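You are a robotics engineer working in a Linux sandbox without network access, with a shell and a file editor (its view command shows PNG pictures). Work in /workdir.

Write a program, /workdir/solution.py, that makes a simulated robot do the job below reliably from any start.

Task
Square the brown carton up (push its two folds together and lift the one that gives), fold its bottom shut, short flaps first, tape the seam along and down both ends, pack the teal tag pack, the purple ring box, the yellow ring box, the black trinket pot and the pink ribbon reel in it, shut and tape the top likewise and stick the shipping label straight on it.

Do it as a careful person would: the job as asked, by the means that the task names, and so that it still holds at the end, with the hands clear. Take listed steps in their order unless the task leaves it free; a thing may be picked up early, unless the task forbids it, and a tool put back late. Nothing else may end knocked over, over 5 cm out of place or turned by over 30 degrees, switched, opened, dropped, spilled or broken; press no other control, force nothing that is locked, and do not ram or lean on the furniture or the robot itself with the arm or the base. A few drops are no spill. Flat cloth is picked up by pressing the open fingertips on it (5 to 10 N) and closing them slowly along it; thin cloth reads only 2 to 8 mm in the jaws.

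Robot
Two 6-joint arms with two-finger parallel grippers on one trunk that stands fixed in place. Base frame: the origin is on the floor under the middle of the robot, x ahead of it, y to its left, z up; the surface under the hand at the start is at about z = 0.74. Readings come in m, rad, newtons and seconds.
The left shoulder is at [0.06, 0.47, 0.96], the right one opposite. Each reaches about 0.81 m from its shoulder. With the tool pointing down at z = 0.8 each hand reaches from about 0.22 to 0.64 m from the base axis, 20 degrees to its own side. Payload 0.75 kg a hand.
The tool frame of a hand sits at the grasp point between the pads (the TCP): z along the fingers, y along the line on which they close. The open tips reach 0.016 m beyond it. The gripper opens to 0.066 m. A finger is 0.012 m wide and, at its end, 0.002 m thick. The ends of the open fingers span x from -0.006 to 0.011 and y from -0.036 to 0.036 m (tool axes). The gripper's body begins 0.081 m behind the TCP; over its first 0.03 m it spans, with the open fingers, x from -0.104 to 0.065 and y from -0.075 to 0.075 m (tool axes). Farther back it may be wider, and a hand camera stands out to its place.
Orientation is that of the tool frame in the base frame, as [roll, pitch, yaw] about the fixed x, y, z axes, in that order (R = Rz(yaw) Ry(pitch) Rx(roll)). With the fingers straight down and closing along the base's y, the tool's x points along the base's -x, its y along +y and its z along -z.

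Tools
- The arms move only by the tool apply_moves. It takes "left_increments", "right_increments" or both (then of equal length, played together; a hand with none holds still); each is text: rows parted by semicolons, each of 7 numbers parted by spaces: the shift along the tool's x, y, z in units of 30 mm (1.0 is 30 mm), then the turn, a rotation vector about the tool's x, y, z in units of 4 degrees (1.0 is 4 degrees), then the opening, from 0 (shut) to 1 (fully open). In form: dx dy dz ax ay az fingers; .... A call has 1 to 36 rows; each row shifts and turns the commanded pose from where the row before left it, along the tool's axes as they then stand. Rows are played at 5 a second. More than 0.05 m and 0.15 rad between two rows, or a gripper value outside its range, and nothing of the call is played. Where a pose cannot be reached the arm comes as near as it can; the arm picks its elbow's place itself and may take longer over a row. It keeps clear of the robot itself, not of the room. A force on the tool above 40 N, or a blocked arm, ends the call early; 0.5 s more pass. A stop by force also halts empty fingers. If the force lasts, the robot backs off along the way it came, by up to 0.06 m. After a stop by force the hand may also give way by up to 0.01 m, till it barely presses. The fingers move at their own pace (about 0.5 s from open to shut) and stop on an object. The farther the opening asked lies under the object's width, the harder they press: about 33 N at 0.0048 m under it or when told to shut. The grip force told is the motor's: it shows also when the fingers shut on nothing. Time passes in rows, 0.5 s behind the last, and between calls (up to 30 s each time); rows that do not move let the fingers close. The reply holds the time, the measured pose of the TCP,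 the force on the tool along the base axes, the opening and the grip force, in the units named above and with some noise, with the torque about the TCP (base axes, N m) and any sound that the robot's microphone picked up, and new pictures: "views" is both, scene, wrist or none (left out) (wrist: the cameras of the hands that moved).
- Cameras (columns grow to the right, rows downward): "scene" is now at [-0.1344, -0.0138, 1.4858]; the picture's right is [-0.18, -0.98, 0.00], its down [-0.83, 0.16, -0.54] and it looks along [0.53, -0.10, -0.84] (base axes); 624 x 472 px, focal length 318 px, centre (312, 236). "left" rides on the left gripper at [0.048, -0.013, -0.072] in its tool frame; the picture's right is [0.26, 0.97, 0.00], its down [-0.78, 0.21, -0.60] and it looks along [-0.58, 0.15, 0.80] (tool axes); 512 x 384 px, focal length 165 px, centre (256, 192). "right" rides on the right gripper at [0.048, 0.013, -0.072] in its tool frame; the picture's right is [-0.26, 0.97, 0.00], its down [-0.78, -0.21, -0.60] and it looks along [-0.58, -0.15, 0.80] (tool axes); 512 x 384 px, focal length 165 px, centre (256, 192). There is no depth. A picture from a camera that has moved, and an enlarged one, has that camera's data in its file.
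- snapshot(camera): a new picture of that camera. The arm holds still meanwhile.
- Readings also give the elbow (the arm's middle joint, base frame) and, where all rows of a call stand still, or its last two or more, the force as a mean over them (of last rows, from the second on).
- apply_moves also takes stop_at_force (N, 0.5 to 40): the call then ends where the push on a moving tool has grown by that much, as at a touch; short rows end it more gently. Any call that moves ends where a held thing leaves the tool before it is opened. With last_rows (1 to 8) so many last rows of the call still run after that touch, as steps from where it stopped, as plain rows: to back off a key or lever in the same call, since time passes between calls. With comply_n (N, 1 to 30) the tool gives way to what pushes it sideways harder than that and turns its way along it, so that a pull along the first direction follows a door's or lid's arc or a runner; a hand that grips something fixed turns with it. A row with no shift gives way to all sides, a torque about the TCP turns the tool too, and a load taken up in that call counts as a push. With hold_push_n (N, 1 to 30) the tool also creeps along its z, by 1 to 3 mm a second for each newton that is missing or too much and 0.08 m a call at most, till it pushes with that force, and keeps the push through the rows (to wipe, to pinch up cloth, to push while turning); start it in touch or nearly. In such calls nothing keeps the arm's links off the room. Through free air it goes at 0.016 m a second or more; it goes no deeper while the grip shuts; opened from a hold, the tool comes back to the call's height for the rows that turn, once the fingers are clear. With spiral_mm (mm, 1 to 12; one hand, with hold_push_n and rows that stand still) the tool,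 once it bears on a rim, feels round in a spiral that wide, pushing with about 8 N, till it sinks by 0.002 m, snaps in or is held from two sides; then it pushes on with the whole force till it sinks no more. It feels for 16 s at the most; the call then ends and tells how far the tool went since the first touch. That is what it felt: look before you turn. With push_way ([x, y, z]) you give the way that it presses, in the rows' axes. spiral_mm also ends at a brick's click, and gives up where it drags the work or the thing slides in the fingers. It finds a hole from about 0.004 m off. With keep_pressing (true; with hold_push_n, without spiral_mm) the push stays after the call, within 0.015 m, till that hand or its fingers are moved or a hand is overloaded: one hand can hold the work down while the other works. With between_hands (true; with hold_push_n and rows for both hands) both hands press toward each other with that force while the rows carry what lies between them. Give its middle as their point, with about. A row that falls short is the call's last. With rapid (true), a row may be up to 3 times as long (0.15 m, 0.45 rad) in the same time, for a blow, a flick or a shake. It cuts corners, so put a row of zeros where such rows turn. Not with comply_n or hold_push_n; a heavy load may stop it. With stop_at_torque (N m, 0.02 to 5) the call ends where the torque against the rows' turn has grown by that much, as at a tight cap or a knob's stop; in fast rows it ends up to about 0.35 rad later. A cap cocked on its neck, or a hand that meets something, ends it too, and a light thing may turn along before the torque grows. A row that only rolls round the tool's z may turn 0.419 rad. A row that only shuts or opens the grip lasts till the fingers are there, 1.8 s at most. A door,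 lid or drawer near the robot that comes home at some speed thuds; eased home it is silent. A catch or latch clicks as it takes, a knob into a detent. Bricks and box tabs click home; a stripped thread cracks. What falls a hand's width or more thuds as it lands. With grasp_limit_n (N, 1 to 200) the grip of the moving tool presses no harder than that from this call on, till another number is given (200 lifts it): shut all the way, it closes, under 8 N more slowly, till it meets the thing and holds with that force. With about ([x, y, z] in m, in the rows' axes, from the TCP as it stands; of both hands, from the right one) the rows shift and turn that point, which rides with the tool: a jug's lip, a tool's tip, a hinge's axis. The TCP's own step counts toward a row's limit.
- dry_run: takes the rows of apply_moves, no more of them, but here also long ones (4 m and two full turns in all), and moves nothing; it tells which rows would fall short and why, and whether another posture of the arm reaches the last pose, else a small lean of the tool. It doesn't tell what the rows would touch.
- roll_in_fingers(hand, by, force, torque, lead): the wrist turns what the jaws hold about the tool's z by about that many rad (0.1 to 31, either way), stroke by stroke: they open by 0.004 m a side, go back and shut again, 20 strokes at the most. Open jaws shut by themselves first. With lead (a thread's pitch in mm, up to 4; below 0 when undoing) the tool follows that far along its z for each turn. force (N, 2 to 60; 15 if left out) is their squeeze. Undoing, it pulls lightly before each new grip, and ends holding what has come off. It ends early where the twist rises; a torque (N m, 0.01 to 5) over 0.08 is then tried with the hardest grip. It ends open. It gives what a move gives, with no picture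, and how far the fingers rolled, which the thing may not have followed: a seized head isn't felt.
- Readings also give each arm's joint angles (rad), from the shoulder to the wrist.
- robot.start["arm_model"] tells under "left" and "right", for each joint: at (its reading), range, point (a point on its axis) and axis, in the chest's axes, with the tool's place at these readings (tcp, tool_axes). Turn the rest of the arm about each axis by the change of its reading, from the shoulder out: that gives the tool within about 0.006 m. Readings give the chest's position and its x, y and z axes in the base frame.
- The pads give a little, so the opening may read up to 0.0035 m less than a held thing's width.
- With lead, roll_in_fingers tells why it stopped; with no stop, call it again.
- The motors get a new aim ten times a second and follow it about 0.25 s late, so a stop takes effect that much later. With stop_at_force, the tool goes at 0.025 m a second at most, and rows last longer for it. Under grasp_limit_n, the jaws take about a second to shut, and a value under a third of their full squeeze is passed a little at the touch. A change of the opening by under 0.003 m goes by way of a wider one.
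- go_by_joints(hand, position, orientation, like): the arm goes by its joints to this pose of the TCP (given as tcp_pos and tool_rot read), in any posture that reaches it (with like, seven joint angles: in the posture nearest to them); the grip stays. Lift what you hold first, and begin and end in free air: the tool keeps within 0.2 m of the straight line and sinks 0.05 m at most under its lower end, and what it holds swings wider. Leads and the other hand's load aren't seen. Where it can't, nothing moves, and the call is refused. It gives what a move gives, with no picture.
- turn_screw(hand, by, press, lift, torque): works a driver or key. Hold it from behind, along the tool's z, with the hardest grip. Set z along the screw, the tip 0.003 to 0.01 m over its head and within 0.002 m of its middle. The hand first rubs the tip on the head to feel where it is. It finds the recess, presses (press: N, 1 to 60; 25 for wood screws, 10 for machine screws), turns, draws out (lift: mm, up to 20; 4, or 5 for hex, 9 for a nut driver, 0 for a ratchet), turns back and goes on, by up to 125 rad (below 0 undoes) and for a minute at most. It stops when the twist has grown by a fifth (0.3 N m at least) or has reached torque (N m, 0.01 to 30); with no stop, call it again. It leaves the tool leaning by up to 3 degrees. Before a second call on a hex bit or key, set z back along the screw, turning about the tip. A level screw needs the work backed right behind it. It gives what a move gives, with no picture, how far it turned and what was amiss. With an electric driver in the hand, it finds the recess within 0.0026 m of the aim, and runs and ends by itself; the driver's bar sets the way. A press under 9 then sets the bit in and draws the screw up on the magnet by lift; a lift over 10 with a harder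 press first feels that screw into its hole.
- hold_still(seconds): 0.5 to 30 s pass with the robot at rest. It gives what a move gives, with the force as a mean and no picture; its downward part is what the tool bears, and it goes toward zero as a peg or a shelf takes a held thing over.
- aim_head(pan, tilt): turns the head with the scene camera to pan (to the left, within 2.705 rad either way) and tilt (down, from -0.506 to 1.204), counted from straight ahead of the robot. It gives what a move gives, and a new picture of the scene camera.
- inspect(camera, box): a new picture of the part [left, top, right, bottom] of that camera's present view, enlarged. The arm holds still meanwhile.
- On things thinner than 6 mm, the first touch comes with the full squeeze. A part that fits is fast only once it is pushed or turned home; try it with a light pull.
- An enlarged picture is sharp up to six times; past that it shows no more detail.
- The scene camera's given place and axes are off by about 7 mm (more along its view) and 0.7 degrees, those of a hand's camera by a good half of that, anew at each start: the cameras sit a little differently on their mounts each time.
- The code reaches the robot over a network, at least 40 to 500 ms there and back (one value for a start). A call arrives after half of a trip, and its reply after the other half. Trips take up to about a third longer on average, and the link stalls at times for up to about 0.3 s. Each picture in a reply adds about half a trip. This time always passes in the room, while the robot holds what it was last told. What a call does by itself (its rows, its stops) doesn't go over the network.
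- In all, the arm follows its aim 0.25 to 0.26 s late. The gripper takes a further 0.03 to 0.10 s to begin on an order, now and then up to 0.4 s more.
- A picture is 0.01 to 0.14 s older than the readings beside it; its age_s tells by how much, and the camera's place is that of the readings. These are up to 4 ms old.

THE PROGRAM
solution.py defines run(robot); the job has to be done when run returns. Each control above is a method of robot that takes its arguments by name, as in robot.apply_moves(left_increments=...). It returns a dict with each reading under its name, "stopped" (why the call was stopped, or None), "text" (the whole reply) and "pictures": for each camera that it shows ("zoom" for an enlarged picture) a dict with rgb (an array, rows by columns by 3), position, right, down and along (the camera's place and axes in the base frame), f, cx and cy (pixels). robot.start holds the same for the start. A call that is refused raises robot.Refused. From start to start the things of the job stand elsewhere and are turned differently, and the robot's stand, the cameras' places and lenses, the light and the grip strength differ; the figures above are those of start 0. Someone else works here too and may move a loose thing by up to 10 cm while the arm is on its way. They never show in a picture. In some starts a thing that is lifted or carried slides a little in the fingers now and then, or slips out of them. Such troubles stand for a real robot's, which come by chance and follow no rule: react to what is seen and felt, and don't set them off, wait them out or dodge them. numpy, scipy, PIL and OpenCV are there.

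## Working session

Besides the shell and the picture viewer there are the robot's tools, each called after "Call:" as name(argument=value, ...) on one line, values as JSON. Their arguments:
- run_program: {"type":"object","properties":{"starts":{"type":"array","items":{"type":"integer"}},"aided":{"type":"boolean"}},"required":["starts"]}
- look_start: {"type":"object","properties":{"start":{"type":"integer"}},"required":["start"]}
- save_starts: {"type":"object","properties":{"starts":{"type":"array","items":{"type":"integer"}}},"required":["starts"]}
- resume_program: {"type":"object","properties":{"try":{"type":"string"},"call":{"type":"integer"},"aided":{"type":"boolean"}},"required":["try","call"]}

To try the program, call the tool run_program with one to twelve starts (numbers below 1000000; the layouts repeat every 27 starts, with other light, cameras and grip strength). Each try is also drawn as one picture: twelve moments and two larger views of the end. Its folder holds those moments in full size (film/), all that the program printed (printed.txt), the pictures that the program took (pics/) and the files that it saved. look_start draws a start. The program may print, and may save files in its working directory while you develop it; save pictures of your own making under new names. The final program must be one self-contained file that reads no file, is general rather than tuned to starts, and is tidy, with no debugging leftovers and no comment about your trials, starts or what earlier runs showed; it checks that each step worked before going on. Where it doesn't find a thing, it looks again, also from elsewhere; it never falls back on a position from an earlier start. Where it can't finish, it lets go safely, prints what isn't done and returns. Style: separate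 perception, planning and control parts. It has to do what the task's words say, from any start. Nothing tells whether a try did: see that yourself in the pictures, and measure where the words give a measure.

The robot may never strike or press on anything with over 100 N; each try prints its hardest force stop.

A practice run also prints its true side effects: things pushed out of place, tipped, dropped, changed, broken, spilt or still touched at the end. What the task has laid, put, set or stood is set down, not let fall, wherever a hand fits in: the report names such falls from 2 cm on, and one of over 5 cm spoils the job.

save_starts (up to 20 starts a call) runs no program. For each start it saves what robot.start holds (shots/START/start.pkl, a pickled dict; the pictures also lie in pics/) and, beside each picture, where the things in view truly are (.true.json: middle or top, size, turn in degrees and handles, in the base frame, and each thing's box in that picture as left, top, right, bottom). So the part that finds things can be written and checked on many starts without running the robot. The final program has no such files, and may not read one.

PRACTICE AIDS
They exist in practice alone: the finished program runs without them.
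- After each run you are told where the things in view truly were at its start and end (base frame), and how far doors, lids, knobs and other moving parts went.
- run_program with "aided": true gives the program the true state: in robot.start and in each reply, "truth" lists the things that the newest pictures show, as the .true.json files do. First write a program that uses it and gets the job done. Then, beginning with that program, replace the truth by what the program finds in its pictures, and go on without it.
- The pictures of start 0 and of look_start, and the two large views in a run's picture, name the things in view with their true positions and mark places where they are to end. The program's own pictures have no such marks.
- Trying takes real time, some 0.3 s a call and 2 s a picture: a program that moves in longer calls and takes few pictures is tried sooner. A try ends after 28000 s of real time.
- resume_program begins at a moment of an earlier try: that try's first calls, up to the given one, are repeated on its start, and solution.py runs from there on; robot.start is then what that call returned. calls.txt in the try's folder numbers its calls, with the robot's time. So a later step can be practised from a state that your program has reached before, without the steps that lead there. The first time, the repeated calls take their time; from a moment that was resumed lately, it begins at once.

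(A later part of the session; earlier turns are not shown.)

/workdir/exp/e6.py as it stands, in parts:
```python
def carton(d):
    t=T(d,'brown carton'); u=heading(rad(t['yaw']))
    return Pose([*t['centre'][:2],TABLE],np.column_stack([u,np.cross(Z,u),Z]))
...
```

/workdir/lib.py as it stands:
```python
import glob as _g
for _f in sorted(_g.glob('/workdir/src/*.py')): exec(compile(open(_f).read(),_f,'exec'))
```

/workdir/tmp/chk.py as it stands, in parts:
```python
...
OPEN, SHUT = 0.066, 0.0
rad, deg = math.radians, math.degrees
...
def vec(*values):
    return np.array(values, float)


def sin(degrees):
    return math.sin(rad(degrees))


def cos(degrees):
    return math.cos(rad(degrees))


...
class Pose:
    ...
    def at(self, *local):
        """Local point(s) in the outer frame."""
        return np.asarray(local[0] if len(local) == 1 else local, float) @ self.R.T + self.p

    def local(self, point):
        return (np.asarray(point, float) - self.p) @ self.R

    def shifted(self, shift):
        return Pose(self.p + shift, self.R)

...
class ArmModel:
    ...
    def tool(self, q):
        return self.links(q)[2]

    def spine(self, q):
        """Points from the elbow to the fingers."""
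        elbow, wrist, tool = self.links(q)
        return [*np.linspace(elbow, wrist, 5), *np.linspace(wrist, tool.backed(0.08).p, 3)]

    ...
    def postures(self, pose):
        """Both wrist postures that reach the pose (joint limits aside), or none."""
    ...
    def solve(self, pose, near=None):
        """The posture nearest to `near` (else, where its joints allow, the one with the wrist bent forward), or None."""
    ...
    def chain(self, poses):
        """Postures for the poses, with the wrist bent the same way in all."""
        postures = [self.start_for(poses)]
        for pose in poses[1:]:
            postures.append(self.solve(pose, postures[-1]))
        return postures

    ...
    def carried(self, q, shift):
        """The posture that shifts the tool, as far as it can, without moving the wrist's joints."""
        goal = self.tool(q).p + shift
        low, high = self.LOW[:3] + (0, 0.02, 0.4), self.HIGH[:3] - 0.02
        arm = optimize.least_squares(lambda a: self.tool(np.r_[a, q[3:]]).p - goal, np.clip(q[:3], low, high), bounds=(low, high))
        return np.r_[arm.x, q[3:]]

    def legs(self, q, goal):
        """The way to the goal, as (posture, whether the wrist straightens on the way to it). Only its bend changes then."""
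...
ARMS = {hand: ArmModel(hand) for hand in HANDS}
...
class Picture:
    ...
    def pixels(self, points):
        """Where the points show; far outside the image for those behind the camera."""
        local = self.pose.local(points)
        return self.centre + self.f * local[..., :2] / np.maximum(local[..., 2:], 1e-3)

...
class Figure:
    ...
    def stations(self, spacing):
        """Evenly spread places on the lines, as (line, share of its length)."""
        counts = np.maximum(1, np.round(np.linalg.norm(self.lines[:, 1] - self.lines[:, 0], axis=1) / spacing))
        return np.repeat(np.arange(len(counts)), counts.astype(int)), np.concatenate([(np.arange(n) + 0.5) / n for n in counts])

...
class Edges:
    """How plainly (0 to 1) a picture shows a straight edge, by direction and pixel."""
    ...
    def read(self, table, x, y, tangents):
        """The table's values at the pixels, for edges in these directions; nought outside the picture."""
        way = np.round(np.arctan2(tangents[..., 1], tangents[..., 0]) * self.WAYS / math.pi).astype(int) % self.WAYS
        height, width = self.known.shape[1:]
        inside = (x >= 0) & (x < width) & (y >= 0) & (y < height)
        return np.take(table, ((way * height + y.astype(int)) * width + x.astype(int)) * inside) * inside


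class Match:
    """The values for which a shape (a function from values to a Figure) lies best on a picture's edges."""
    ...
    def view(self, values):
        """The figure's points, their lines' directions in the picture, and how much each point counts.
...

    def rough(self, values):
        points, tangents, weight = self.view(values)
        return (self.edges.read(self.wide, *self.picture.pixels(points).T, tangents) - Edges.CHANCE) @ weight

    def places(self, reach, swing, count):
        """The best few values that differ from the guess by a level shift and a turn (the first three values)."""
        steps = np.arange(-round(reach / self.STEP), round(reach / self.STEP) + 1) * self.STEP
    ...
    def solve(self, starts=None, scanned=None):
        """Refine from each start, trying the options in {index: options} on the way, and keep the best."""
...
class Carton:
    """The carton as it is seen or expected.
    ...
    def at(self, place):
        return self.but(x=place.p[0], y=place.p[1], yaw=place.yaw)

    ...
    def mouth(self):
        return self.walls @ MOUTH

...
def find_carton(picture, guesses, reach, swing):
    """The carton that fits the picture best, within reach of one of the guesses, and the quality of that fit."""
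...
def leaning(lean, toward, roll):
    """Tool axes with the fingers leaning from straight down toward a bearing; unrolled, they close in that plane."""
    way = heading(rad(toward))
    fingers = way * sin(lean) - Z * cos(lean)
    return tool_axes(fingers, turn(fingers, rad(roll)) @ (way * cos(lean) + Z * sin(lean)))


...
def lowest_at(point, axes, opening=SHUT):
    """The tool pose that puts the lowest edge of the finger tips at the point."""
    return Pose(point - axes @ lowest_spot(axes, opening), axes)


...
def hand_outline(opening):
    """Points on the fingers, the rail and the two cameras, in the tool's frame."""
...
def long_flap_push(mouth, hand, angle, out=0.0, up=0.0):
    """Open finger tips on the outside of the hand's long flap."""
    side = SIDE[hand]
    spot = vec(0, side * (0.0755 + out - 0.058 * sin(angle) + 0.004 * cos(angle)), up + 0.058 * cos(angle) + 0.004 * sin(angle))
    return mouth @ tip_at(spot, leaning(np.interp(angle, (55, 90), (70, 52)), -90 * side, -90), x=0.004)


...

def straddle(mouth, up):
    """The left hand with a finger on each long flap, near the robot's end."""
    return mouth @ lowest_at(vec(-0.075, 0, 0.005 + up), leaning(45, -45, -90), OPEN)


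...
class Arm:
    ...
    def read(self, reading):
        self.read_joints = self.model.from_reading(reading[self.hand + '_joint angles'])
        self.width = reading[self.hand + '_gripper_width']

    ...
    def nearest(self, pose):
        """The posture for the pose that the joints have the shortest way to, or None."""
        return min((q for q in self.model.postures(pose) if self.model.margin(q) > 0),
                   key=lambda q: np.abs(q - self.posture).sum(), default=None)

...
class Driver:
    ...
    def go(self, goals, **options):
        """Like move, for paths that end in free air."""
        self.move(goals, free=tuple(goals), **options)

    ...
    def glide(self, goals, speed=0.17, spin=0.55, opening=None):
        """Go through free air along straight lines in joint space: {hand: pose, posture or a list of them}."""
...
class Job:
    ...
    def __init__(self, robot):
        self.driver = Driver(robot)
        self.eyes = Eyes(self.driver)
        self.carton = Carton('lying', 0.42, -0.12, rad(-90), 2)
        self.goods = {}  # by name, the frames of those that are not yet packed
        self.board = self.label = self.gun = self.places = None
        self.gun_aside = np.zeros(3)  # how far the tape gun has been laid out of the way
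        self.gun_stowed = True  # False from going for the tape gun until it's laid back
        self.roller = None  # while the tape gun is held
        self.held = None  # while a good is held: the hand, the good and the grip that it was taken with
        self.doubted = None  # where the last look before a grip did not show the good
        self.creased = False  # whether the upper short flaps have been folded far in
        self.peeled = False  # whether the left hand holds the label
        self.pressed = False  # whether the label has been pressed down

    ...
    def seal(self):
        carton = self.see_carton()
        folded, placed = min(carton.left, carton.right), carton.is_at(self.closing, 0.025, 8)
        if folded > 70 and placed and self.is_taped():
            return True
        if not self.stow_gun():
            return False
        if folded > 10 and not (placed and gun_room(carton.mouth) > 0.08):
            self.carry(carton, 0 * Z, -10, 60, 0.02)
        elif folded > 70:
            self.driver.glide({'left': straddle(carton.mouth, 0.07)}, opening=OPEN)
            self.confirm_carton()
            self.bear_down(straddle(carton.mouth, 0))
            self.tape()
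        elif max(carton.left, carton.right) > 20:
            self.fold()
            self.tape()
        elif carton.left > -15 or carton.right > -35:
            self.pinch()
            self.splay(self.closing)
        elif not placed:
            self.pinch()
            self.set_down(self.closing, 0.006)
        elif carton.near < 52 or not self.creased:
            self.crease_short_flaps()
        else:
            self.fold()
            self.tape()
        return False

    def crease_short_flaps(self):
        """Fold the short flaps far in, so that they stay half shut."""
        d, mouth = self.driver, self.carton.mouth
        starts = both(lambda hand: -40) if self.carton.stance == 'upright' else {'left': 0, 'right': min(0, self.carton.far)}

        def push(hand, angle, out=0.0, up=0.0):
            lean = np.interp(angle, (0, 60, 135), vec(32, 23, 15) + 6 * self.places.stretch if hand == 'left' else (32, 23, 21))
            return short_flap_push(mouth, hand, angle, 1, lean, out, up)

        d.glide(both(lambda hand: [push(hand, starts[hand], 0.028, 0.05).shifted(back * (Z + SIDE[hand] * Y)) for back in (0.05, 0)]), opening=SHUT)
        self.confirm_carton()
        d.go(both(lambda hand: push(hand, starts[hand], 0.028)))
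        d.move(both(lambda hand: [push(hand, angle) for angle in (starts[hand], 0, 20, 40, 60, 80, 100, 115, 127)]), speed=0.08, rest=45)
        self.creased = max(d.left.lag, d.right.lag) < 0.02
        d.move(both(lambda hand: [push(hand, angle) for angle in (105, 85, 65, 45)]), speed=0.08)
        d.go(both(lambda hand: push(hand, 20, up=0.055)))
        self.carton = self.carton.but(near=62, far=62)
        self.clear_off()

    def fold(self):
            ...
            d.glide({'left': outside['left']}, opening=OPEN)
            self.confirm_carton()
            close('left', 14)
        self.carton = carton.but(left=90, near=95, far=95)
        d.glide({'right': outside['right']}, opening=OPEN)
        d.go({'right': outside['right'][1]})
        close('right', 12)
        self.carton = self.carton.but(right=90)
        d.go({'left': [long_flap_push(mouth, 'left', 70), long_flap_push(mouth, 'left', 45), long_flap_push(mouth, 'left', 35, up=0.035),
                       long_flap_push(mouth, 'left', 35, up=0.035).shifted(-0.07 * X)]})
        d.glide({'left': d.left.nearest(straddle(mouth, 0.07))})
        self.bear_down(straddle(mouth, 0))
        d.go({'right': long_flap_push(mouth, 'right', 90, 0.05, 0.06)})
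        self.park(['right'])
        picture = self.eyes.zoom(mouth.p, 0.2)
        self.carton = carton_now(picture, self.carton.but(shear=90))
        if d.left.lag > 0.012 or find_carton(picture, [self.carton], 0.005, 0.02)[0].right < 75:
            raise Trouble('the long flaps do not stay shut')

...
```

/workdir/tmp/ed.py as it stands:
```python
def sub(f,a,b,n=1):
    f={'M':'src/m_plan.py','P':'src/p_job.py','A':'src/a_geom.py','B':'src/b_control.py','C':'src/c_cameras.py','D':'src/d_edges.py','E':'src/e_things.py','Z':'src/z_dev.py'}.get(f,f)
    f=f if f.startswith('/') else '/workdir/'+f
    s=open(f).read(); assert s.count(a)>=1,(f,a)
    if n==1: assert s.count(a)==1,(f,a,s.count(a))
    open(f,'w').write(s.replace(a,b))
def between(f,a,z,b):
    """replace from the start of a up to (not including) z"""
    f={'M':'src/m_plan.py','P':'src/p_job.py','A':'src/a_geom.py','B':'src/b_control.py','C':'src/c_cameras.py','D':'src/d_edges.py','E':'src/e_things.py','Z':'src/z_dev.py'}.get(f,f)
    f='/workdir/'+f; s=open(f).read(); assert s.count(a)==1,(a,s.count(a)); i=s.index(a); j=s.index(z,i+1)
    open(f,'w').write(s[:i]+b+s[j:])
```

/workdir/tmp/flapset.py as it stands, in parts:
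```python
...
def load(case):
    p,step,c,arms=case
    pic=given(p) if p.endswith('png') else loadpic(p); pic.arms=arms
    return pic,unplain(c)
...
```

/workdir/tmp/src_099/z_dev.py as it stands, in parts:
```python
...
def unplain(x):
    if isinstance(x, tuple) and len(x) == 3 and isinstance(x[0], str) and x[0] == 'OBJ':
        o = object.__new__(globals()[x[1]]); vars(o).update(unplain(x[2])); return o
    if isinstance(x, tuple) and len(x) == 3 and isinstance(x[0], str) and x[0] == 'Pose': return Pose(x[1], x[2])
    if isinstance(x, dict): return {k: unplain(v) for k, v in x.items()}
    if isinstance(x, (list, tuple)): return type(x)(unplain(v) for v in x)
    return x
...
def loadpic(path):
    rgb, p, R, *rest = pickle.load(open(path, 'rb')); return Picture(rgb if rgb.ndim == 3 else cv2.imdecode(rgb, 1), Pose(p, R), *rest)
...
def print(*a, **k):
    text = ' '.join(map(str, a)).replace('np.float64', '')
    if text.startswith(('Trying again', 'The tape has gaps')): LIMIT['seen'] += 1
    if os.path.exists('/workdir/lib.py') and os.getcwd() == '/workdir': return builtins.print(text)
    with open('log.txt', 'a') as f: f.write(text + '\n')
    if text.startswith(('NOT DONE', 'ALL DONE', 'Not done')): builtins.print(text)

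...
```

```bash
cd /workdir && sed -n '/^def far_end_view/,/^# ---- The goods/p' src/m_plan.py; cat src/n_gun.py; grep -h "ASTRAY" runs/086_*/log.txt runs/090_*/log.txt runs/094_*/log.txt | cut -c1-520; sed -n 150,172p runs/099_start86/calls.txt | tr '\n' '|'; echo; sed -n 600,622p runs/099_start86/calls.txt | tr '\n' '|';  echo; sed -n 36,150p runs/099_start86/calls.txt | sed 's/ s apply_moves/m/; s/ s inspect/I/' | tr '\n' '|'
```

```text
def far_end_view(mouth):
    """The right hand behind the carton, its camera facing the far end."""
    return mouth @ Pose((0.17, -0.05, 0.035), leaning(20, 45, 180))


def clasp(middle, hand, pitch, gap=0.0, lean=60):
    """Open finger tips on a long wall, turned about the line through both hands."""
    side = SIDE[hand]
    return middle @ tip_at(side * (0.0785 + gap) * Y, leaning(lean, -90 * side, -90), x=0.008).turned(Y, rad(pitch), 0 * Z)


# ---- The tape gun ----

GUN_WEIGHT, GUN_CENTRE = 5.0, vec(-0.125, 0.045, 0)
GUN_CREEP = 0.007  # how far it slides forward in the fingers between being lifted and laid down


def gun_pick(gun):
    """The right arm's posture for gripping the lying gun's handle, with the big camera over the handle's end."""
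    model = ARMS['right']
    options = []
    for slope, askew in itertools.product(range(52, 72), (0, 2, -2)):
        grip = Pose((-0.188, 0.033, 0.003), turn(Z, rad(askew)) @ tool_axes(vec(cos(slope), 0, -sin(slope)), -Y))
        options += [(min(model.margin(q), 0.5) - 0.002 * slope - 0.08 * abs(askew) + 0.05 * (q[4] > 0), q)
                    for q in model.postures(gun @ GUN_LYING @ grip) if model.margin(q) > 0]
    if not options:
        raise Trouble('the tape gun is out of reach')
    return max(options, key=lambda option: option[0])[1]


def gun_fetch(gun, home, obstacles):
    """How the right hand takes the fallen gun by the handle's end, lets it hang and lays it on its plate at home.

    The gun pivots in the fingers meanwhile. Returns the first posture and the poses, of which the second is the grip.
    """
    model, end = ARMS['right'], HANDLE_MIDDLE - 0.015 * X
    across, obstacles = unit(gun.R[:, 1] * (1, 1, 0)), obstacles + GUN_WHOLE.placed(gun)
    spot = np.maximum(gun.at(end), (-1, -1, TABLE + 0.022))
    out = (gun.at(end * Y) - model.shoulder) * (1, 1, 0)
    top = vec(*(model.shoulder + unit(out) * np.clip(np.linalg.norm(out), 0.3, 0.48))[:2], TABLE + 0.3)

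    def laying(goal, slope, side):
        point = goal.turned(goal.R[:, 1], rad(slope), goal.at(0.005, 0, -0.029)).at(end) - min(0.07, 0.002 * slope) * goal.R[:, 0]
        return Pose(point, turn(goal.R[:, 1], -rad(min(35, slope))) @ tool_axes(-Z, side * goal.R[:, 1]))

    options = []
    for side, lean in itertools.product((1, -1), range(-50, 51, 10)):
        hanging = Pose(top, tool_axes(-Z, side * across))
        grip = Pose(spot, turn(across, rad(lean)) @ hanging.R)
        points = grip.at(hand_outline(OPEN))
        room = min(obstacles.distance(points), points[:, 2].min() - TABLE + 0.005)
        rise = [Pose(spot + (top - spot) * (1 - cos(a), 1 - cos(a), sin(a)), grip.toward(hanging, a / 90).R) for a in (15, 30, 50, 70, 90)]
        for askew, about in itertools.product((0, 25, -25), (-math.pi, math.pi)) if room > 0.003 else []:
            goal = home.turned(Z, rad(askew)) @ GUN_LYING
            yaw, ready = about + wrap(bearing(goal.R[:, 1]) - bearing(across) - about), laying(goal, 95, side).shifted(0.03 * Z)
            swing = [Pose(top + (vec(min(0.52, ready.p[0]), ready.p[1], top[2]) - top) * share, turn(Z, yaw * share) @ hanging.R)
                     for share in np.linspace(0.125, 1, 8)]
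            poses = [grip.backed(0.08), grip, *rise, *swing, ready, *(laying(goal, slope, side) for slope in (95, 80, 65, 50, 35, 20, 8, 0))]
            if model.reaches(poses):
                postures = model.chain(poses)
                bend = min(0.3, *(abs(q[4]) for q in postures))
                options.append((min(room, 0.01) + 0.05 * bend - 0.0001 * (abs(lean) + 3 * abs(askew) + 5 * abs(yaw)), postures[0], poses))
    if not options:
        raise Trouble('the tape gun lies out of reach')
    return max(options, key=lambda option: option[0])[1:]


def gun_pose(mouth, x, z, lean):
    """The gun over the seam with its roller at (x, z), its handle leaning from upright toward the robot."""
    forward, axis = vec(sin(lean), 0, -cos(lean)), -Y
    return mouth @ Pose((x, 0, z), np.column_stack([forward, np.cross(axis, forward), axis]))


def gun_ready(mouth):
    """Where the gun waits, over and to the right of the carton."""
    return gun_pose(mouth, 0.08, 0.06, 20).shifted(-0.17 * Y)


# A strip's course, as (x, z, lean): the roller presses at each spot on a face, and goes round the corners in the air.
UP_FAR_END = [(0.1245, z, 3) for z in (-0.048, -0.03, -0.012)]
ROUND_FAR_CORNER = [(0.129, -0.006, 10), (0.128, 0.024, 17), (0.101, 0.023, 17)]
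ALONG_SEAM = [(x, 0.0155, np.interp(x, (-0.105, -0.02, 0.04, 0.1), (50, 32, 21, 16)))
              for x in (0.102, 0.064, 0.026, -0.012, -0.05, -0.076, -0.1)]
ROUND_NEAR_CORNER = [(-0.11, 0.022, 51), (-0.134, 0.016, 54), (-0.13, -0.011, 56)]
DOWN_NEAR_END = [(-0.1245, z, 56) for z in (-0.012, -0.03, -0.048)]


def gun_room(mouth):
    """The room (rad) that the right arm's joints have at the far end, where it has to reach farthest."""
    return ARMS['right'].best_ease([gun_pose(mouth, *spot) @ GUN_HELD.inv() for spot in UP_FAR_END + ROUND_FAR_CORNER])


# ---- The goods ----
class Roller:
    """Guides the roller of the tape gun in the right hand.

    Pressed, the gun gives in the fingers and the arm trails, so the hand's camera checks on it after every move.
    """

    def __init__(self, driver, eyes):
        self.driver, self.eyes, self.arm = driver, eyes, driver.right
        self.hold = GUN_HELD  # the gun's frame in the tool's, when it touches nothing
        self.give = np.zeros(3)  # how far the pressed roller has given way from there
        self.trim = np.zeros(3)  # how far the arm trails its aim at the roller
        self.depth = np.zeros(3)  # how far the face that it presses on lies from where it's expected
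        self.arm.carry(GUN_WEIGHT, self.hold.at(GUN_CENTRE), self.hold.p)

    def look(self):
        """The gun's frame in the tool's."""
        for _ in range(2):
            seen, quality = gun_in_hand(self.eyes.look('right'), self.arm.pose)
            self.quality = quality  # DEV
            if quality > 0.42 and 0.018 < self.arm.width < 0.028:
                return seen
        raise Trouble('the tape gun does not sit right in the hand')

    def tool_for(self, gun):
        return gun.shifted(self.trim + self.depth) @ self.hold.shifted(self.give).inv()

    def roll(self, gun, force=0 * Z):
        """Take the gun to a pose, pressing its roller on with the force. Returns the sounds that it made."""
        self.give, self.depth = self.give * force.any(), self.depth * force.any()
        self.driver.move({'right': self.tool_for(gun)}, speed=0.04, push={'right': force})
        seen = self.look()
        miss = self.arm.aim.at(seen.p) - self.arm.pose.at(seen.p) - self.trim
        if force.any():
            way = unit(force)
            self.give = seen.p - self.hold.p
            self.depth = way * np.clip((self.arm.pose.at(seen.p) - gun.p) @ way, -0.008, 0.008)
            miss -= way * (miss @ way)
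        else:
            self.hold = seen
        self.trim = np.clip(self.trim + 0.7 * miss, -0.015, 0.015)
        self.told_roll(gun, force, seen)  # DEV
        return self.driver.heard

    def press(self, gun, force):
        """Press until tape is heard to come off the roll, which is returned, or until the gun gives no further."""
        for _ in range(4):
            given = self.give
            if 'rip' in self.roll(gun, force):
                return True
            if np.linalg.norm(self.give - given) < 0.003:
                break
        return False

    def lift_off(self):
        """Draw the gun off what it presses on, and out to the right."""
        away = -0.015 * unit(self.arm.push) if self.arm.push.any() else 0 * Z
        free = self.arm.model.tool(self.arm.model.carried(self.arm.posture, self.arm.aim.R @ self.give + away))
        self.give, self.depth = np.zeros((2, 3))
        self.driver.go({'right': [free, free.shifted(vec(0, -0.14, 0.04))]}, speed=0.05)


  ASTRAY #366 range(0, 4) {'left': (array([-0.75,  0.52,  1.48, -0.26,  0.96,  0.96]), array([-0.75,  0.53,  1.47, -0.26,  0.97,  0.95]), array([0.407, 0.09 , 0.874]), array([-1.5,  1.1, -0.1]))} [] ['move_good2358', 'take2382', 'go430', 'move425']
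  ASTRAY #490 range(0, 18) {'left': (array([-0.85,  0.76,  1.4 , -1.35,  0.62,  1.78]), array([-0.76,  0.71,  1.45, -1.57,  0.71,  1.98]), array([ 0.418, -0.047,  0.894]), array([1.1, 0.5, 0.3]))} [] ['seal2019', 'fold2067', 'close2051', 'move425']
  ASTRAY #46 range(0, 9) {'left': (array([-0.94,  1.08,  0.86, -0.08,  0.72,  0.15]), array([-1.02,  1.03,  0.94, -0.01,  0.66,  0.05]), array([ 0.406, -0.093,  0.769]), array([ 3.7, -4.8,  1.3])), 'right': (array([0.46, 0.54, 1.89, 0.3 , 0.51, 0.74]), array([0.5 , 0.4 , 2.14, 0.36, 0.41, 0.7 ]), array([ 0.383, -0.261,  0.772]), array([4.6, 2.2, 2.6]))} [] ['persist1682', 'square_up1820', 'drag1853', 'move426']
  ASTRAY #177 range(0, 14) {'right': (array([-0.15, -0.07,  2.48,  2.04,  0.02,  1.06]), array([-0.15,  0.14,  2.42,  1.8 ,  0.02,  1.3 ]), array([ 0.433, -0.523,  0.832]), array([-2.5, -0.7,  1. ]))} [] ['seal2058', 'tape2234', 'take_gun2167', 'glide456']
  ASTRAY #660 range(0, 36) {'left': (array([ 0.28, -0.71,  2.27, -0.02,  1.49,  0.28]), array([ 0.3 , -0.72,  2.28, -0.03,  1.49,  0.3 ]), array([0.22 , 0.514, 1.028]), array([ 0.2, -0.3,  1. ])), 'right': (array([-0.24, -0.69,  2.27, -0.04,  1.4 , -0.41]), array([-0.13, -0.51,  2.56, -0.76,  0.01, -2.35]), array([ 0.406, -0.517,  1.018]), array([ 3.4, -0.5,  0.7]))} ["right hand out of reach, approached as far as the arm can: row 10 (row 10: the arm can't take that pose from this posture; short by 0.012 m and 0.12
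  ASTRAY #632 range(0, 14) {'right': (array([-0.14,  0.44,  2.22,  2.35,  0.13,  0.65]), array([-0.14,  0.34,  2.25,  2.38,  0.13,  0.62]), array([ 0.492, -0.513,  0.81 ]), array([ 3.7, -0.7, -2.6]))} [] ['seal2058', 'tape2269', 'put_gun_back2184', 'glide456']
  ASTRAY #726 range(36, 72) {'right': (array([-0.13,  0.33,  2.12,  0.03,  0.59, -0.18]), array([-0.1 ,  0.31,  1.49,  0.1 ,  0.76, -0.18]), array([ 0.609, -0.51 ,  0.994]), array([-4.5, -0.6,  0.1]))} [] ['carry_on_2670', 'persist1682', 'stow_gun2210', 'move426']
  ASTRAY #239 range(36, 60) {'right': (array([-0.33, -0.18,  2.57,  2.38,  0.34,  0.4 ]), array([-0.32, -0.16,  2.57,  2.42,  0.36,  0.39]), array([ 0.429, -0.544,  0.935]), array([ 0.6, -0.9,  1. ]))} [] ['seal2067', 'tape2287', 'put_gun_back2191', 'glide459']
150 293.3 s apply_moves|151 295.0 s apply_moves|152 296.5 s go_by_joints|153 298.0 s apply_moves|154 299.8 s apply_moves|155 301.7 s apply_moves|156 303.8 s apply_moves|157 308.9 s apply_moves|158 309.2 s inspect|159 310.5 s inspect|160 318.2 s apply_moves|161 319.4 s go_by_joints|162 320.9 s apply_moves|163 321.1 s snapshot|164 323.0 s apply_moves|165 326.8 s apply_moves|166 330.4 s apply_moves|167 331.7 s apply_moves|168 333.4 s hold_still|169 333.5 s snapshot|170 339.8 s apply_moves|171 342.8 s apply_moves|172 344.7 s apply_moves|
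600 1251.0 s apply_moves|601 1252.9 s apply_moves|602 1255.0 s apply_moves|603 1260.7 s apply_moves|604 1260.8 s inspect|605 1262.1 s inspect|606 1269.9 s apply_moves|607 1271.1 s go_by_joints|608 1272.5 s apply_moves|609 1272.7 s snapshot|610 1274.6 s apply_moves|611 1278.5 s apply_moves|612 1282.0 s apply_moves|613 1283.3 s apply_moves|614 1285.0 s hold_still|615 1285.2 s snapshot|616 1291.5 s apply_moves|617 1294.6 s apply_moves|618 1296.2 s apply_moves|619 1296.4 s snapshot|620 1297.8 s apply_moves|621 1298.0 s snapshot|622 1299.6 s apply_moves|
36 36.7I|37 37.0I|38 37.4I|39 38.0I|40 41.4I|41 48.5m|42 48.9I|43 50.6m|44 51.6m|45 52.9m|46 55.2m|47 56.5m|48 57.5m|49 59.0m|50 60.9m|51 61.9I|52 64.9m|53 66.4 s go_by_joints|54 68.3m|55 70.0m|56 70.1I|57 72.2m|58 73.2m|59 74.7m|60 76.0m|61 77.0m|62 78.7m|63 81.9m|64 84.4m|65 86.9m|66 89.2m|67 90.7 s go_by_joints|68 94.6m|69 94.7I|70 99.0m|71 99.1I|72 101.1m|73 102.2m|74 103.7m|75 105.2m|76 106.2m|77 107.3m|78 111.0m|79 113.2m|80 115.1m|81 119.0m|82 119.1I|83 123.6m|84 123.8I|85 126.0m|86 126.9m|87 129.1m|88 135.4m|89 136.7m|90 138.8m|91 138.9I|92 146.0m|93 146.2I|94 148.0m|95 149.4m|96 151.7m|97 157.0m|98 158.5m|99 159.9m|100 160.1I|101 166.6m|102 166.8I|103 168.1m|104 169.6m|105 171.6m|106 179.6m|107 182.5m|108 185.8m|109 186.7m|110 188.2m|111 195.5m|112 198.8m|113 199.6m|114 200.4m|115 202.3m|116 203.6m|117 208.4m|118 208.6I|119 209.5I|120 216.8m|121 217.0I|122 218.6m|123 226.5m|124 232.2m|125 234.5m|126 235.8m|127 242.6m|128 242.7I|129 249.9m|130 250.1I|131 251.6m|132 252.9m|133 254.7m|134 255.7m|135 257.5m|136 259.4m|137 263.3m|138 264.8m|139 266.2m|140 267.7m|141 269.0m|142 271.3m|143 279.2m|144 280.3m|145 281.2m|146 285.9m|147 287.3m|148 288.8m|149 290.1m|150 293.3m|
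```

```bash
cd /workdir && ./py <<'EOF'
np.set_printoptions(precision=3,suppress=True)
m=ARMS['left']; r=ARMS['right']
out=hand_outline(OPEN)
body=np.array([(0.035*math.cos(a),0.035*math.sin(a),z) for a in np.arange(0,6.28,.6) for z in np.arange(-.2,-.09,.02)])
out=np.r_[out,body]
for stance,x in (('upright',.385),('upended',.365)):
    y=-.10
    c=Carton(stance,x,y,0); mouth=c.mouth
    R=long_flap_push(mouth,'right',90); tree=spatial.cKDTree(R.at(out))
    def info(q):
        P=m.tool(q); pts=P.at(out)
        return 'q%s tcp%s z%s gap %.3f low %.3f'%(q.round(2),mouth.local(P.p),P.R[:,2].round(2),tree.query(pts)[0].min(),mouth.local(pts)[:,2].min())
    q=m.chain([long_flap_push(mouth,'left',-50,.04,.09)])[0]
    print(stance,'push90',info(m.solve(long_flap_push(mouth,'left',90),q)))
    q=m.solve(long_flap_push(mouth, 'left', 35, up=0.035).shifted(-0.07 * X),q)
    g0,g1=m.postures(straddle(mouth,.07))
    print(' start',info(q))
    for p,_ in m.legs(q,g1): print('  leg',info(p))
    print('  down',info(m.solve(straddle(mouth,0),g1)))
    for s in np.linspace(0,1,7):
        p=q+(g0-q)*s; want=m.tool(q).p+(m.tool(g0).p-m.tool(q).p)*s
        print('  cone',info(m.carried(p,want-m.tool(p).p)))
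    print(' next',[ (m.solve(p,g0).round(2),m.solve(p,g1).round(2)) for p in (straddle(mouth, 0.07).shifted(vec(-0.03, 0.12, 0)),)])
EOF
```

```text
upright push90 q[-0.87  0.77  1.37 -1.2   0.58  1.62] tcp[0.    0.028 0.017] z[ 0.   -0.79 -0.62] gap 0.020 low 0.001
 start q[-0.9   0.48  1.84 -1.97  0.69  2.34] tcp[-0.07   0.059  0.094] z[-0.   -0.94 -0.34] gap 0.085 low 0.060
  leg q[-1.1   0.53  1.59 -2.25  0.3   2.26] tcp[-0.078 -0.022  0.131] z[ 0.2  -0.92 -0.34] gap 0.028 low 0.096
  leg q[-1.1   0.53  1.59 -2.25 -0.3   2.26] tcp[-0.013  0.054  0.068] z[ 0.53 -0.54 -0.66] gap 0.050 low 0.046
  leg q[-1.27  0.57  1.4  -2.47 -0.56  2.2 ] tcp[-0.079  0.004  0.092] z[ 0.5  -0.5  -0.71] gap 0.040 low 0.075
  down q[-1.27  0.68  1.45 -2.25 -0.43  1.95] tcp[-0.079  0.004  0.022] z[ 0.5  -0.5  -0.71] gap 0.027 low 0.005
  cone q[-0.9   0.48  1.84 -1.97  0.69  2.34] tcp[-0.07   0.059  0.094] z[-0.   -0.94 -0.34] gap 0.085 low 0.060
  cone q[-0.9   0.49  1.69 -1.53  0.66  1.79] tcp[-0.072  0.05   0.094] z[-0.09 -0.88 -0.47] gap 0.075 low 0.071
  cone q[-0.94  0.51  1.56 -1.09  0.64  1.24] tcp[-0.073  0.041  0.093] z[-0.09 -0.78 -0.62] gap 0.068 low 0.070
  cone q[-1.02  0.51  1.46 -0.65  0.62  0.7 ] tcp[-0.075  0.032  0.093] z[-0.   -0.67 -0.74] gap 0.065 low 0.069
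  cone q[-1.1   0.53  1.4  -0.21  0.6   0.15] tcp[-0.076  0.022  0.093] z[ 0.16 -0.58 -0.8 ] gap 0.063 low 0.071
  cone q[-1.19  0.54  1.38  0.23  0.58 -0.4 ] tcp[-0.078  0.013  0.092] z[ 0.34 -0.52 -0.79] gap 0.050 low 0.074
  cone q[-1.27  0.57  1.4   0.67  0.56 -0.95] tcp[-0.079  0.004  0.092] z[ 0.5  -0.5  -0.71] gap 0.040 low 0.075
 next [(array([-1.25,  0.21,  1.98,  0.99,  0.39, -1.29]), array([-1.25,  0.21,  1.98, -2.15, -0.39,  1.85]))]
upended push90 q[-0.9   0.61  1.41 -1.03  0.61  1.39] tcp[0.    0.028 0.017] z[ 0.   -0.79 -0.62] gap 0.020 low 0.001
 start q[-0.94  0.3   1.83 -1.78  0.6   2.07] tcp[-0.07   0.059  0.094] z[ 0.   -0.94 -0.34] gap 0.085 low 0.060
  leg q[-1.11  0.38  1.6  -2.15  0.3   2.18] tcp[-0.067 -0.016  0.148] z[ 0.2  -0.95 -0.23] gap 0.015 low 0.103
  leg q[-1.11  0.38  1.6  -2.15 -0.3   2.18] tcp[0.01  0.051 0.089] z[ 0.59 -0.62 -0.52] gap 0.064 low 0.068
  leg q[-1.31  0.47  1.31 -2.58 -0.73  2.32] tcp[-0.079  0.004  0.092] z[ 0.5  -0.5  -0.71] gap 0.040 low 0.075
  down q[-1.31  0.55  1.43 -2.43 -0.57  2.13] tcp[-0.079  0.004  0.022] z[ 0.5  -0.5  -0.71] gap 0.027 low 0.005
  cone q[-0.94  0.3   1.83 -1.78  0.6   2.07] tcp[-0.07   0.059  0.094] z[ 0.   -0.94 -0.34] gap 0.085 low 0.060
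  cone q[-0.95  0.33  1.7  -1.39  0.62  1.59] tcp[-0.072  0.05   0.094] z[-0.07 -0.89 -0.46] gap 0.076 low 0.069
  cone q[-0.98  0.36  1.57 -1.    0.64  1.11] tcp[-0.073  0.041  0.093] z[-0.07 -0.81 -0.58] gap 0.069 low 0.071
  cone q[-1.04  0.38  1.46 -0.61  0.66  0.63] tcp[-0.075  0.032  0.093] z[ 0.01 -0.72 -0.69] gap 0.065 low 0.070
  cone q[-1.13  0.41  1.37 -0.22  0.69  0.14] tcp[-0.076  0.022  0.093] z[ 0.14 -0.63 -0.76] gap 0.063 low 0.071
  cone q[-1.22  0.44  1.32  0.17  0.71 -0.34] tcp[-0.078  0.013  0.092] z[ 0.32 -0.55 -0.77] gap 0.051 low 0.073
  cone q[-1.31  0.47  1.31  0.56  0.73 -0.82] tcp[-0.079  0.004  0.092] z[ 0.5  -0.5  -0.71] gap 0.040 low 0.075
 next [(array([-1.3 ,  0.08,  1.89,  0.7 ,  0.57, -1.  ]), array([-1.3 ,  0.08,  1.89, -2.44, -0.57,  2.14]))]
```

```bash
cd /workdir && python3 - <<'EOF'
import sys; sys.path.insert(0,'tmp')
from ed import *
sub('D','''    def rough(self, values):
        points, tangents, weight = self.view(values)
        return (self.edges.read(self.wide, *self.picture.pixels(points).T, tangents) - Edges.CHANCE) @ weight
''','''    def rough(self, values):
        """How well the lines lie near edges. Long lines count less than their length, as other things have long edges too."""
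        points, tangents, weight = self.view(values)
        lengths = np.bincount(self.stations[0], weight)[self.stations[0]]
        return (self.edges.read(self.wide, *self.picture.pixels(points).T, tangents) - 0.3) @ (weight * np.sqrt(20 / (lengths + 4)))
''')
sub('M','''def straddle(mouth, up):
    """The left hand with a finger on each long flap, near the robot's end."""
    return mouth @ lowest_at(vec(-0.075, 0, 0.005 + up), leaning(45, -45, -90), OPEN)
''','''def straddle(mouth, up, toward=-45):
    """The left hand with a finger on each long flap, near the robot's end."""
    return mouth @ lowest_at(vec(-0.075, 0, 0.005 + up), leaning(45, toward, -90), OPEN)
''')
sub('P','''        d.go({'left': [long_flap_push(mouth, 'left', 70), long_flap_push(mouth, 'left', 45), long_flap_push(mouth, 'left', 35, up=0.035),
                       long_flap_push(mouth, 'left', 35, up=0.035).shifted(-0.07 * X)]})
        d.glide({'left': d.left.nearest(straddle(mouth, 0.07))})
''','''        off = [long_flap_push(mouth, 'left', angle, up=up) for angle, up in ((70, 0), (45, 0), (35, 0.035))]
        d.go({'left': [*off, off[-1].shifted(-0.07 * X), straddle(mouth, 0.07, -90).shifted(0.03 * Y), straddle(mouth, 0.07)]})
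''')
sub('P','''        self.creased = False  # whether the upper short flaps have been folded far in
''','''        self.creased = 0  # how often the upper short flaps have been folded far in
''')
sub('P','''        elif carton.near < 52 or not self.creased:
''','''        elif carton.near < 20 or self.creased < 1 + (carton.near < 52):  # from the head, 30 degrees look much like 74
''')
sub('P','''        self.creased = max(d.left.lag, d.right.lag) < 0.02
''','''        self.creased += max(d.left.lag, d.right.lag) < 0.02
''')
sub('P','''        self.creased = False
        starts''','''        self.creased = 0
        starts''')
EOF
cat > tmp/reg_rough.py <<'EOF'
import os; os.environ['OMP_NUM_THREADS']='1'; os.environ['OPENBLAS_NUM_THREADS']='1'
import sys; sys.path.insert(0,'/workdir')
from lib import *
import glob, multiprocessing as mp, builtins
cv2.setNumThreads(1); DEV['pics']=False
new=Match.rough
def old(self, values):
    points, tangents, weight = self.view(values)
    return (self.edges.read(self.wide, *self.picture.pixels(points).T, tangents) - Edges.CHANCE) @ weight
def one(f):
    st=unplain(pickle.load(open(f,'rb'))); n=st['dev']['n']; step=st['dev']['step']
    if step<2 or step in (7,8,9,13,14): return
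    p=os.path.dirname(f)+'/p%04d.pic'%(n+1+(6<=step<=10))
    if not os.path.exists(p): return
    pic=loadpic(p); pic.arms=[x for h,a in st['arms'].items() for x in ARMS[h].spine(a['read_joints'])]
    c=st['job']['carton']; out=[]
    for m in (old,new):
        Match.rough=m; r,q=find_carton(pic,[c],0.03,rad(10)); out.append((np.array(r.values),q))
    return p,step,c.stance,np.array(c.values),out
if __name__=='__main__':
    fs=[f for r in sys.argv[1:] for f in sorted(glob.glob('/workdir/runs/%s_start*/ck_????.pkl'%r))]
    with mp.Pool(2) as P: R=[r for r in P.map(one,fs,4) if r]
    pickle.dump(R,open('/workdir/tmp/reg_rough.pkl','wb'))
    fmt=lambda v:(v*[1000,1000,57.3,1,1,1,1,1]).round().astype(int)
    for p,step,stance,e,((a,qa),(b,qb)) in R:
        tol=[3,3,2,3,8,99,8,99] if e[4]>70 else [3,3,2,3,8,15,10,15]
        if np.any(np.abs(fmt(a)-fmt(b))>tol) or qb<min(.52,qa-.01): builtins.print(p[14:],step,stance,'exp',fmt(e)[3:],fmt(a),'%.2f'%qa,fmt(b),'%.2f'%qb)
    builtins.print(len(R),np.percentile([r[4][1][1]-r[4][0][1] for r in R],[0,5,50,95,100]))
EOF
time python3 tmp/reg_rough.py 090 094
```

```text
090_start18/p0410.pic 10 upright exp [ 93 -57 -25 -54 -33] [ 367 -273    0   93  -57  -25  -54  -33] 0.57 [ 367 -273    0   93  -57   74  -53  -34] 0.62
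090_start18/p0416.pic 10 upright exp [ 93 -57 -25 -54 -33] [ 367 -273    0   93  -57  -25  -54  -33] 0.57 [ 366 -273    0   93  -57   73  -53  -35] 0.62
090_start18/p0429.pic 10 upright exp [ 93 -57 -25 -53 -33] [ 367 -273    0   93  -57  -25  -54  -33] 0.57 [ 366 -273    0   93  -57   73  -53  -35] 0.62
090_start18/p0444.pic 11 upright exp [ 93 -57 -25 -54 -33] [ 367 -273    0   92  -57  -25  -53  -33] 0.56 [ 367 -273    0   93  -57   74  -53  -34] 0.61
090_start18/p0661.pic 12 upright exp [92 92 95 87 95] [ 389 -106   -6   93   96   95   87   71] 0.49 [ 387 -106   -7   95   83   95   88   95] 0.48
090_start27/p0257.pic 3 upended exp [89 90 95 90 95] [368 -92  -5  87  85  95  81  95] 0.57 [369 -92  -5  87  88  95  95  95] 0.51
090_start27/p0262.pic 4 upended exp [87 85 95 81 95] [369 -92  -5  87  86  95  91  95] 0.54 [368 -92  -5  87  87  94  81  95] 0.57
090_start27/p0466.pic 11 upright exp [ 93 -60 -39 -55 -38] [385 -98   0  93 -60 -35 -58 -37] 0.57 [385 -98   0  92 -61   0 -58 -38] 0.58
090_start28/p0038.pic 2 lying exp [2 0 0 0 0] [ 388 -146  -90   13    0    0    0    0] 0.22 [ 388 -147  -89   -2    0    0    0  -17] 0.13
090_start28/p0331.pic 4 upright exp [90  0  0  0  0] [387 -98  -1  93 -68   1   0   0] 0.60 [387 -98  -1  93   2   0   1   0] 0.65
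090_start28/p0340.pic 5 upright exp [ 93   2 -28   1 -32] [384 -97  -1  93 -58 -25   0 -33] 0.60 [384 -97  -1  93   2 -25   1 -39] 0.64
090_start28/p0724.pic 12 upright exp [93 84 95 86 95] [372 -87  -7  95  82  93  86  72] 0.49 [372 -88  -7  95  82  12  71  78] 0.42
090_start29/p0139.pic 3 upended exp [ 88 -37  62 -57  62] [359 -95  -8  89 -36  72 -59   9] 0.65 [359 -95  -8  88 -36  72 -58  73] 0.68
090_start29/p0662.pic 11 upright exp [90 90 95 90 95] [379 -89  -8  94  83  94  87  95] 0.48 [379 -89  -8  93  89  95  87  95] 0.47
090_start32/p0128.pic 3 upended exp [ 92 -36  62 -59  62] [363 -93  -7  89 -36  73 -60  40] 0.66 [363 -93  -7  88 -36  72 -61  71] 0.68
090_start32/p0621.pic 11 upright exp [90 90 95 90 95] [ 388 -100   -8   93   83   95   89   95] 0.53 [ 390 -100   -9   91  100   95   87   95] 0.50
090_start33/p0273.pic 4 upended exp [87 89 95 93 95] [ 364 -105    0   87   89   95   94   95] 0.54 [ 364 -105    0   87   86   95   96   94] 0.52
090_start36/p0431.pic 10 upright exp [ 92 -55 -25 -52 -37] [ 365 -260    0   92  -56  -25  -52  -37] 0.58 [ 364 -260    0   92  -56   73  -51  -38] 0.63
090_start36/p0608.pic 11 upright exp [91 90 95 90 95] [379 -89  -7  95  82  93  88  95] 0.50 [381 -90  -7  93  94  95  87  95] 0.47
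090_start40/p0423.pic 10 upright exp [ 92 -57 -24 -52 -36] [ 365 -274    0   92  -57  -24  -52  -36] 0.56 [ 364 -274    0   92  -57   70  -51  -38] 0.60
090_start40/p0438.pic 11 upright exp [ 92 -57 -24 -52 -36] [ 365 -274    0   92  -57  -25  -52  -36] 0.55 [ 364 -274    0   92  -57   70  -51  -38] 0.59
090_start40/p0660.pic 11 upright exp [92 90 95 90 95] [379 -93  -7  94  92  95  88  95] 0.47 [378 -93  -7  95  82  94  90  94] 0.50
090_start40/p0667.pic 12 upright exp [92 98 92 88 94] [379 -93  -7  93  94  92  88  93] 0.46 [378 -93  -7  95  83  91  90  94] 0.49
090_start40/p0745.pic 12 upright exp [92 99 89 88 93] [379 -93  -8  95  82  88  89  70] 0.48 [380 -94  -8  94  95  69  88  72] 0.47
090_start43/p0140.pic 3 upended exp [ 90 -38  62 -58  62] [361 -88  -6  88 -37  72 -65  37] 0.64 [361 -88  -6  88 -38  72 -63  73] 0.67
090_start48/p0133.pic 3 upended exp [ 91 -37  62 -58  62] [363 -89  -6  88 -37  71 -62  72] 0.68 [363 -89  -6  88 -37  35 -62  72] 0.67
090_start48/p0258.pic 4 upended exp [87 88 95 88 40] [368 -96  -7  88  85  95  93   4] 0.54 [368 -96  -8  88  88  95  84  40] 0.57
090_start48/p0294.pic 4 upright exp [90  0  0  0  0] [ 387 -103    0   93  -55   -1    0   -1] 0.57 [ 387 -103    0   93    1   -1    0   -1] 0.63
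090_start48/p0303.pic 5 upright exp [ 93 -69 -28   0 -32] [ 387 -100    0   92  -63  -65    0  -40] 0.60 [ 386 -100    0   93  -64  -31    0  -31] 0.61
090_start48/p0312.pic 5 upright exp [ 92 -63 -65   0 -40] [ 386 -126    0   92    2  -65   -3  -38] 0.60 [ 385 -126    0   92    2  -31   -3  -38] 0.62
090_start48/p0516.pic 11 upright exp [ 92 -58 -28 -53 -40] [380 -95   0  93 -58 -25 -55 -35] 0.59 [380 -95   0  93 -59   3 -54 -32] 0.62
090_start48/p0649.pic 12 upright exp [93 82 95 85 95] [375 -88  -7  93  83  95  84  95] 0.52 [375 -88  -8  94  82  95  85  95] 0.50
090_start49/p0323.pic 4 upright exp [90  0  0  0  0] [ 387 -103   -1   92  -29    1    1   -1] 0.62 [ 387 -103   -1   93   -1    1    1   -1] 0.66
090_start49/p0332.pic 5 upright exp [ 93  -1 -28   1 -32] [ 383 -100   -1   93  -26  -33    1  -38] 0.60 [ 383 -100   -1   93   -1  -33    1  -39] 0.63
090_start51/p0258.pic 3 upended exp [89 90 95 90 95] [363 -90  -7  88  89  95  95  95] 0.53 [363 -90  -7  87  90  95  84  95] 0.55
090_start51/p0441.pic 10 upright exp [ 93 -58   2 -53 -34] [ 367 -254    0   93  -58    2  -53  -35] 0.58 [ 367 -255    0   93  -58   75  -52  -37] 0.61
090_start51/p0454.pic 10 upright exp [ 93 -58   2 -53 -35] [ 367 -254    0   93  -58    2  -53  -35] 0.58 [ 367 -255    0   93  -58   75  -52  -37] 0.62
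090_start51/p0460.pic 10 upright exp [ 93 -58   2 -53 -35] [ 367 -255    0   93  -58    2  -53  -35] 0.58 [ 367 -255    0   93  -58   75  -52  -37] 0.61
090_start51/p0475.pic 11 upright exp [ 93 -58   2 -53 -35] [ 367 -254    0   93  -58    2  -53  -35] 0.57 [ 367 -254    0   93  -58   75  -52  -37] 0.60
090_start51/p0609.pic 11 upright exp [91 90 95 90 95] [386 -96  -6  94  91  94  96  43] 0.47 [385 -96  -6  94  89  95  87  95] 0.48
090_start51/p0694.pic 12 upright exp [92 86 95 86 95] [385 -97  -7  95  83  94  87  71] 0.51 [387 -97  -7  94  93  94  92  72] 0.51
094_start54/p0440.pic 10 upright exp [ 92 -59 -24 -52 -38] [ 366 -278    1   92  -59  -24  -52  -39] 0.55 [ 365 -278    1   92  -59   65  -51  -39] 0.58
094_start54/p0455.pic 11 upright exp [ 92 -59 -24 -52 -39] [ 365 -277    1   92  -59  -24  -52  -39] 0.53 [ 365 -278    0   92  -59   49  -51  -39] 0.55
094_start57/p0727.pic 12 upright exp [91 94 95 93 43] [ 376 -100   -7   91   91   95   95   42] 0.55 [ 376 -100   -7   91  111   96  100   69] 0.54
094_start62/p0459.pic 10 upright exp [ 92 -58   2 -53 -38] [ 368 -259    0   92  -59    1  -53  -38] 0.60 [ 368 -259    0   92  -58   76  -52  -39] 0.63
094_start62/p0472.pic 10 upright exp [ 92 -59   1 -53 -38] [ 368 -259    0   92  -59    1  -53  -38] 0.60 [ 368 -259    0   92  -58   76  -53  -39] 0.62
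094_start62/p0487.pic 11 upright exp [ 92 -59   1 -53 -38] [ 368 -259    0   92  -58    1  -53  -38] 0.59 [ 368 -259    0   92  -58   74  -52  -39] 0.62
094_start66/p0129.pic 3 upended exp [ 93 -40  62 -54  62] [370 -93  -4  88 -39  30 -61  69] 0.68 [370 -93  -4  88 -39  74 -58  69] 0.69
094_start66/p0138.pic 3 upended exp [ 88 -39  62 -62  62] [370 -92  -4  87 -39  30 -62  71] 0.67 [370 -92  -4  87 -39  74 -62  71] 0.68
094_start66/p0147.pic 3 upended exp [ 87 -39  62 -62  62] [371 -92  -4  87 -39  29 -62  73] 0.69 [371 -92  -4  87 -39  74 -62  73] 0.69
094_start66/p0709.pic 12 upright exp [92 96 95 89 95] [ 380 -101   -9   95   83   94   90   70] 0.52 [ 381 -102   -9   94   89   66   89   71] 0.49
094_start68/p0600.pic 11 upright exp [91 90 95 90 95] [382 -97  -9  95  85  94  87  95] 0.50 [382 -97  -9  95  81  94  88  94] 0.49
094_start68/p0686.pic 12 upright exp [93 85 95 86 95] [382 -97  -9  96  80  97  87  95] 0.50 [383 -97  -9  94  92  95  87  72] 0.47
094_start69/p0249.pic 4 upended exp [88 87 95 88 95] [ 350 -101   -8   88   85   95   83   95] 0.57 [ 351 -101   -8   88   85   95   93   95] 0.53
094_start70/p0318.pic 4 upended exp [88 88 95 95 40] [ 364 -102   -6   88   88   95   95   41] 0.51 [ 363 -102   -7   87   89   95   83   41] 0.53
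094_start70/p0540.pic 11 upright exp [ 92 -60 -30 -53 -38] [384 -94   0  92 -61 -45 -56 -38] 0.59 [384 -94   0  92 -61   0 -56 -38] 0.60
094_start70/p0665.pic 11 upright exp [90 90 95 90 95] [390 -91  -8  95  80  95  87  94] 0.50 [392 -92  -8  93  96  95  86  95] 0.45
094_start70/p0750.pic 12 upright exp [93 84 95 86 95] [390 -95  -7  95  80  93  86  71] 0.51 [392 -95  -8  94  94  95  86  73] 0.47
094_start72/p0256.pic 4 upended exp [88 90 95 94 95] [372 -96  -6  87  89  95  84  95] 0.57 [372 -96  -6  88  87  95  95  95] 0.54
094_start72/p0576.pic 11 upright exp [91 90 95 90 95] [378 -92  -8  95  82  94  89  96] 0.50 [379 -92  -8  94  92  94  88  95] 0.47
094_start72/p0662.pic 12 upright exp [92 86 95 87 95] [378 -93  -8  95  83  92  89  69] 0.52 [379 -93  -8  94  91  93  88  70] 0.50
094_start73/p0258.pic 4 upended exp [88 87 95 92 30] [369 -99   2  87  87  95  92  15] 0.50 [369 -99   2  87  89  95  94  38] 0.48
094_start73/p0607.pic 11 upright exp [91 90 95 90 95] [378 -92  -6  93  83  95  85  95] 0.57 [378 -92  -6  92  93  95  85  95] 0.55
094_start74/p0592.pic 11 upright exp [91 90 95 90 95] [ 386 -137   -4   92   93   93   87   93] 0.53 [ 385 -136   -4   93   84   95   89   95] 0.55
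094_start74/p0597.pic 12 upright exp [92 93 93 87 93] [ 386 -137   -4   92   96   93   86   91] 0.53 [ 385 -137   -4   93   84   93   88   93] 0.55
636 [-0.0881 -0.0084  0.      0.0259  0.0552]
real	7m7.884s
user	13m15.972s
sys	0m16.409s
```

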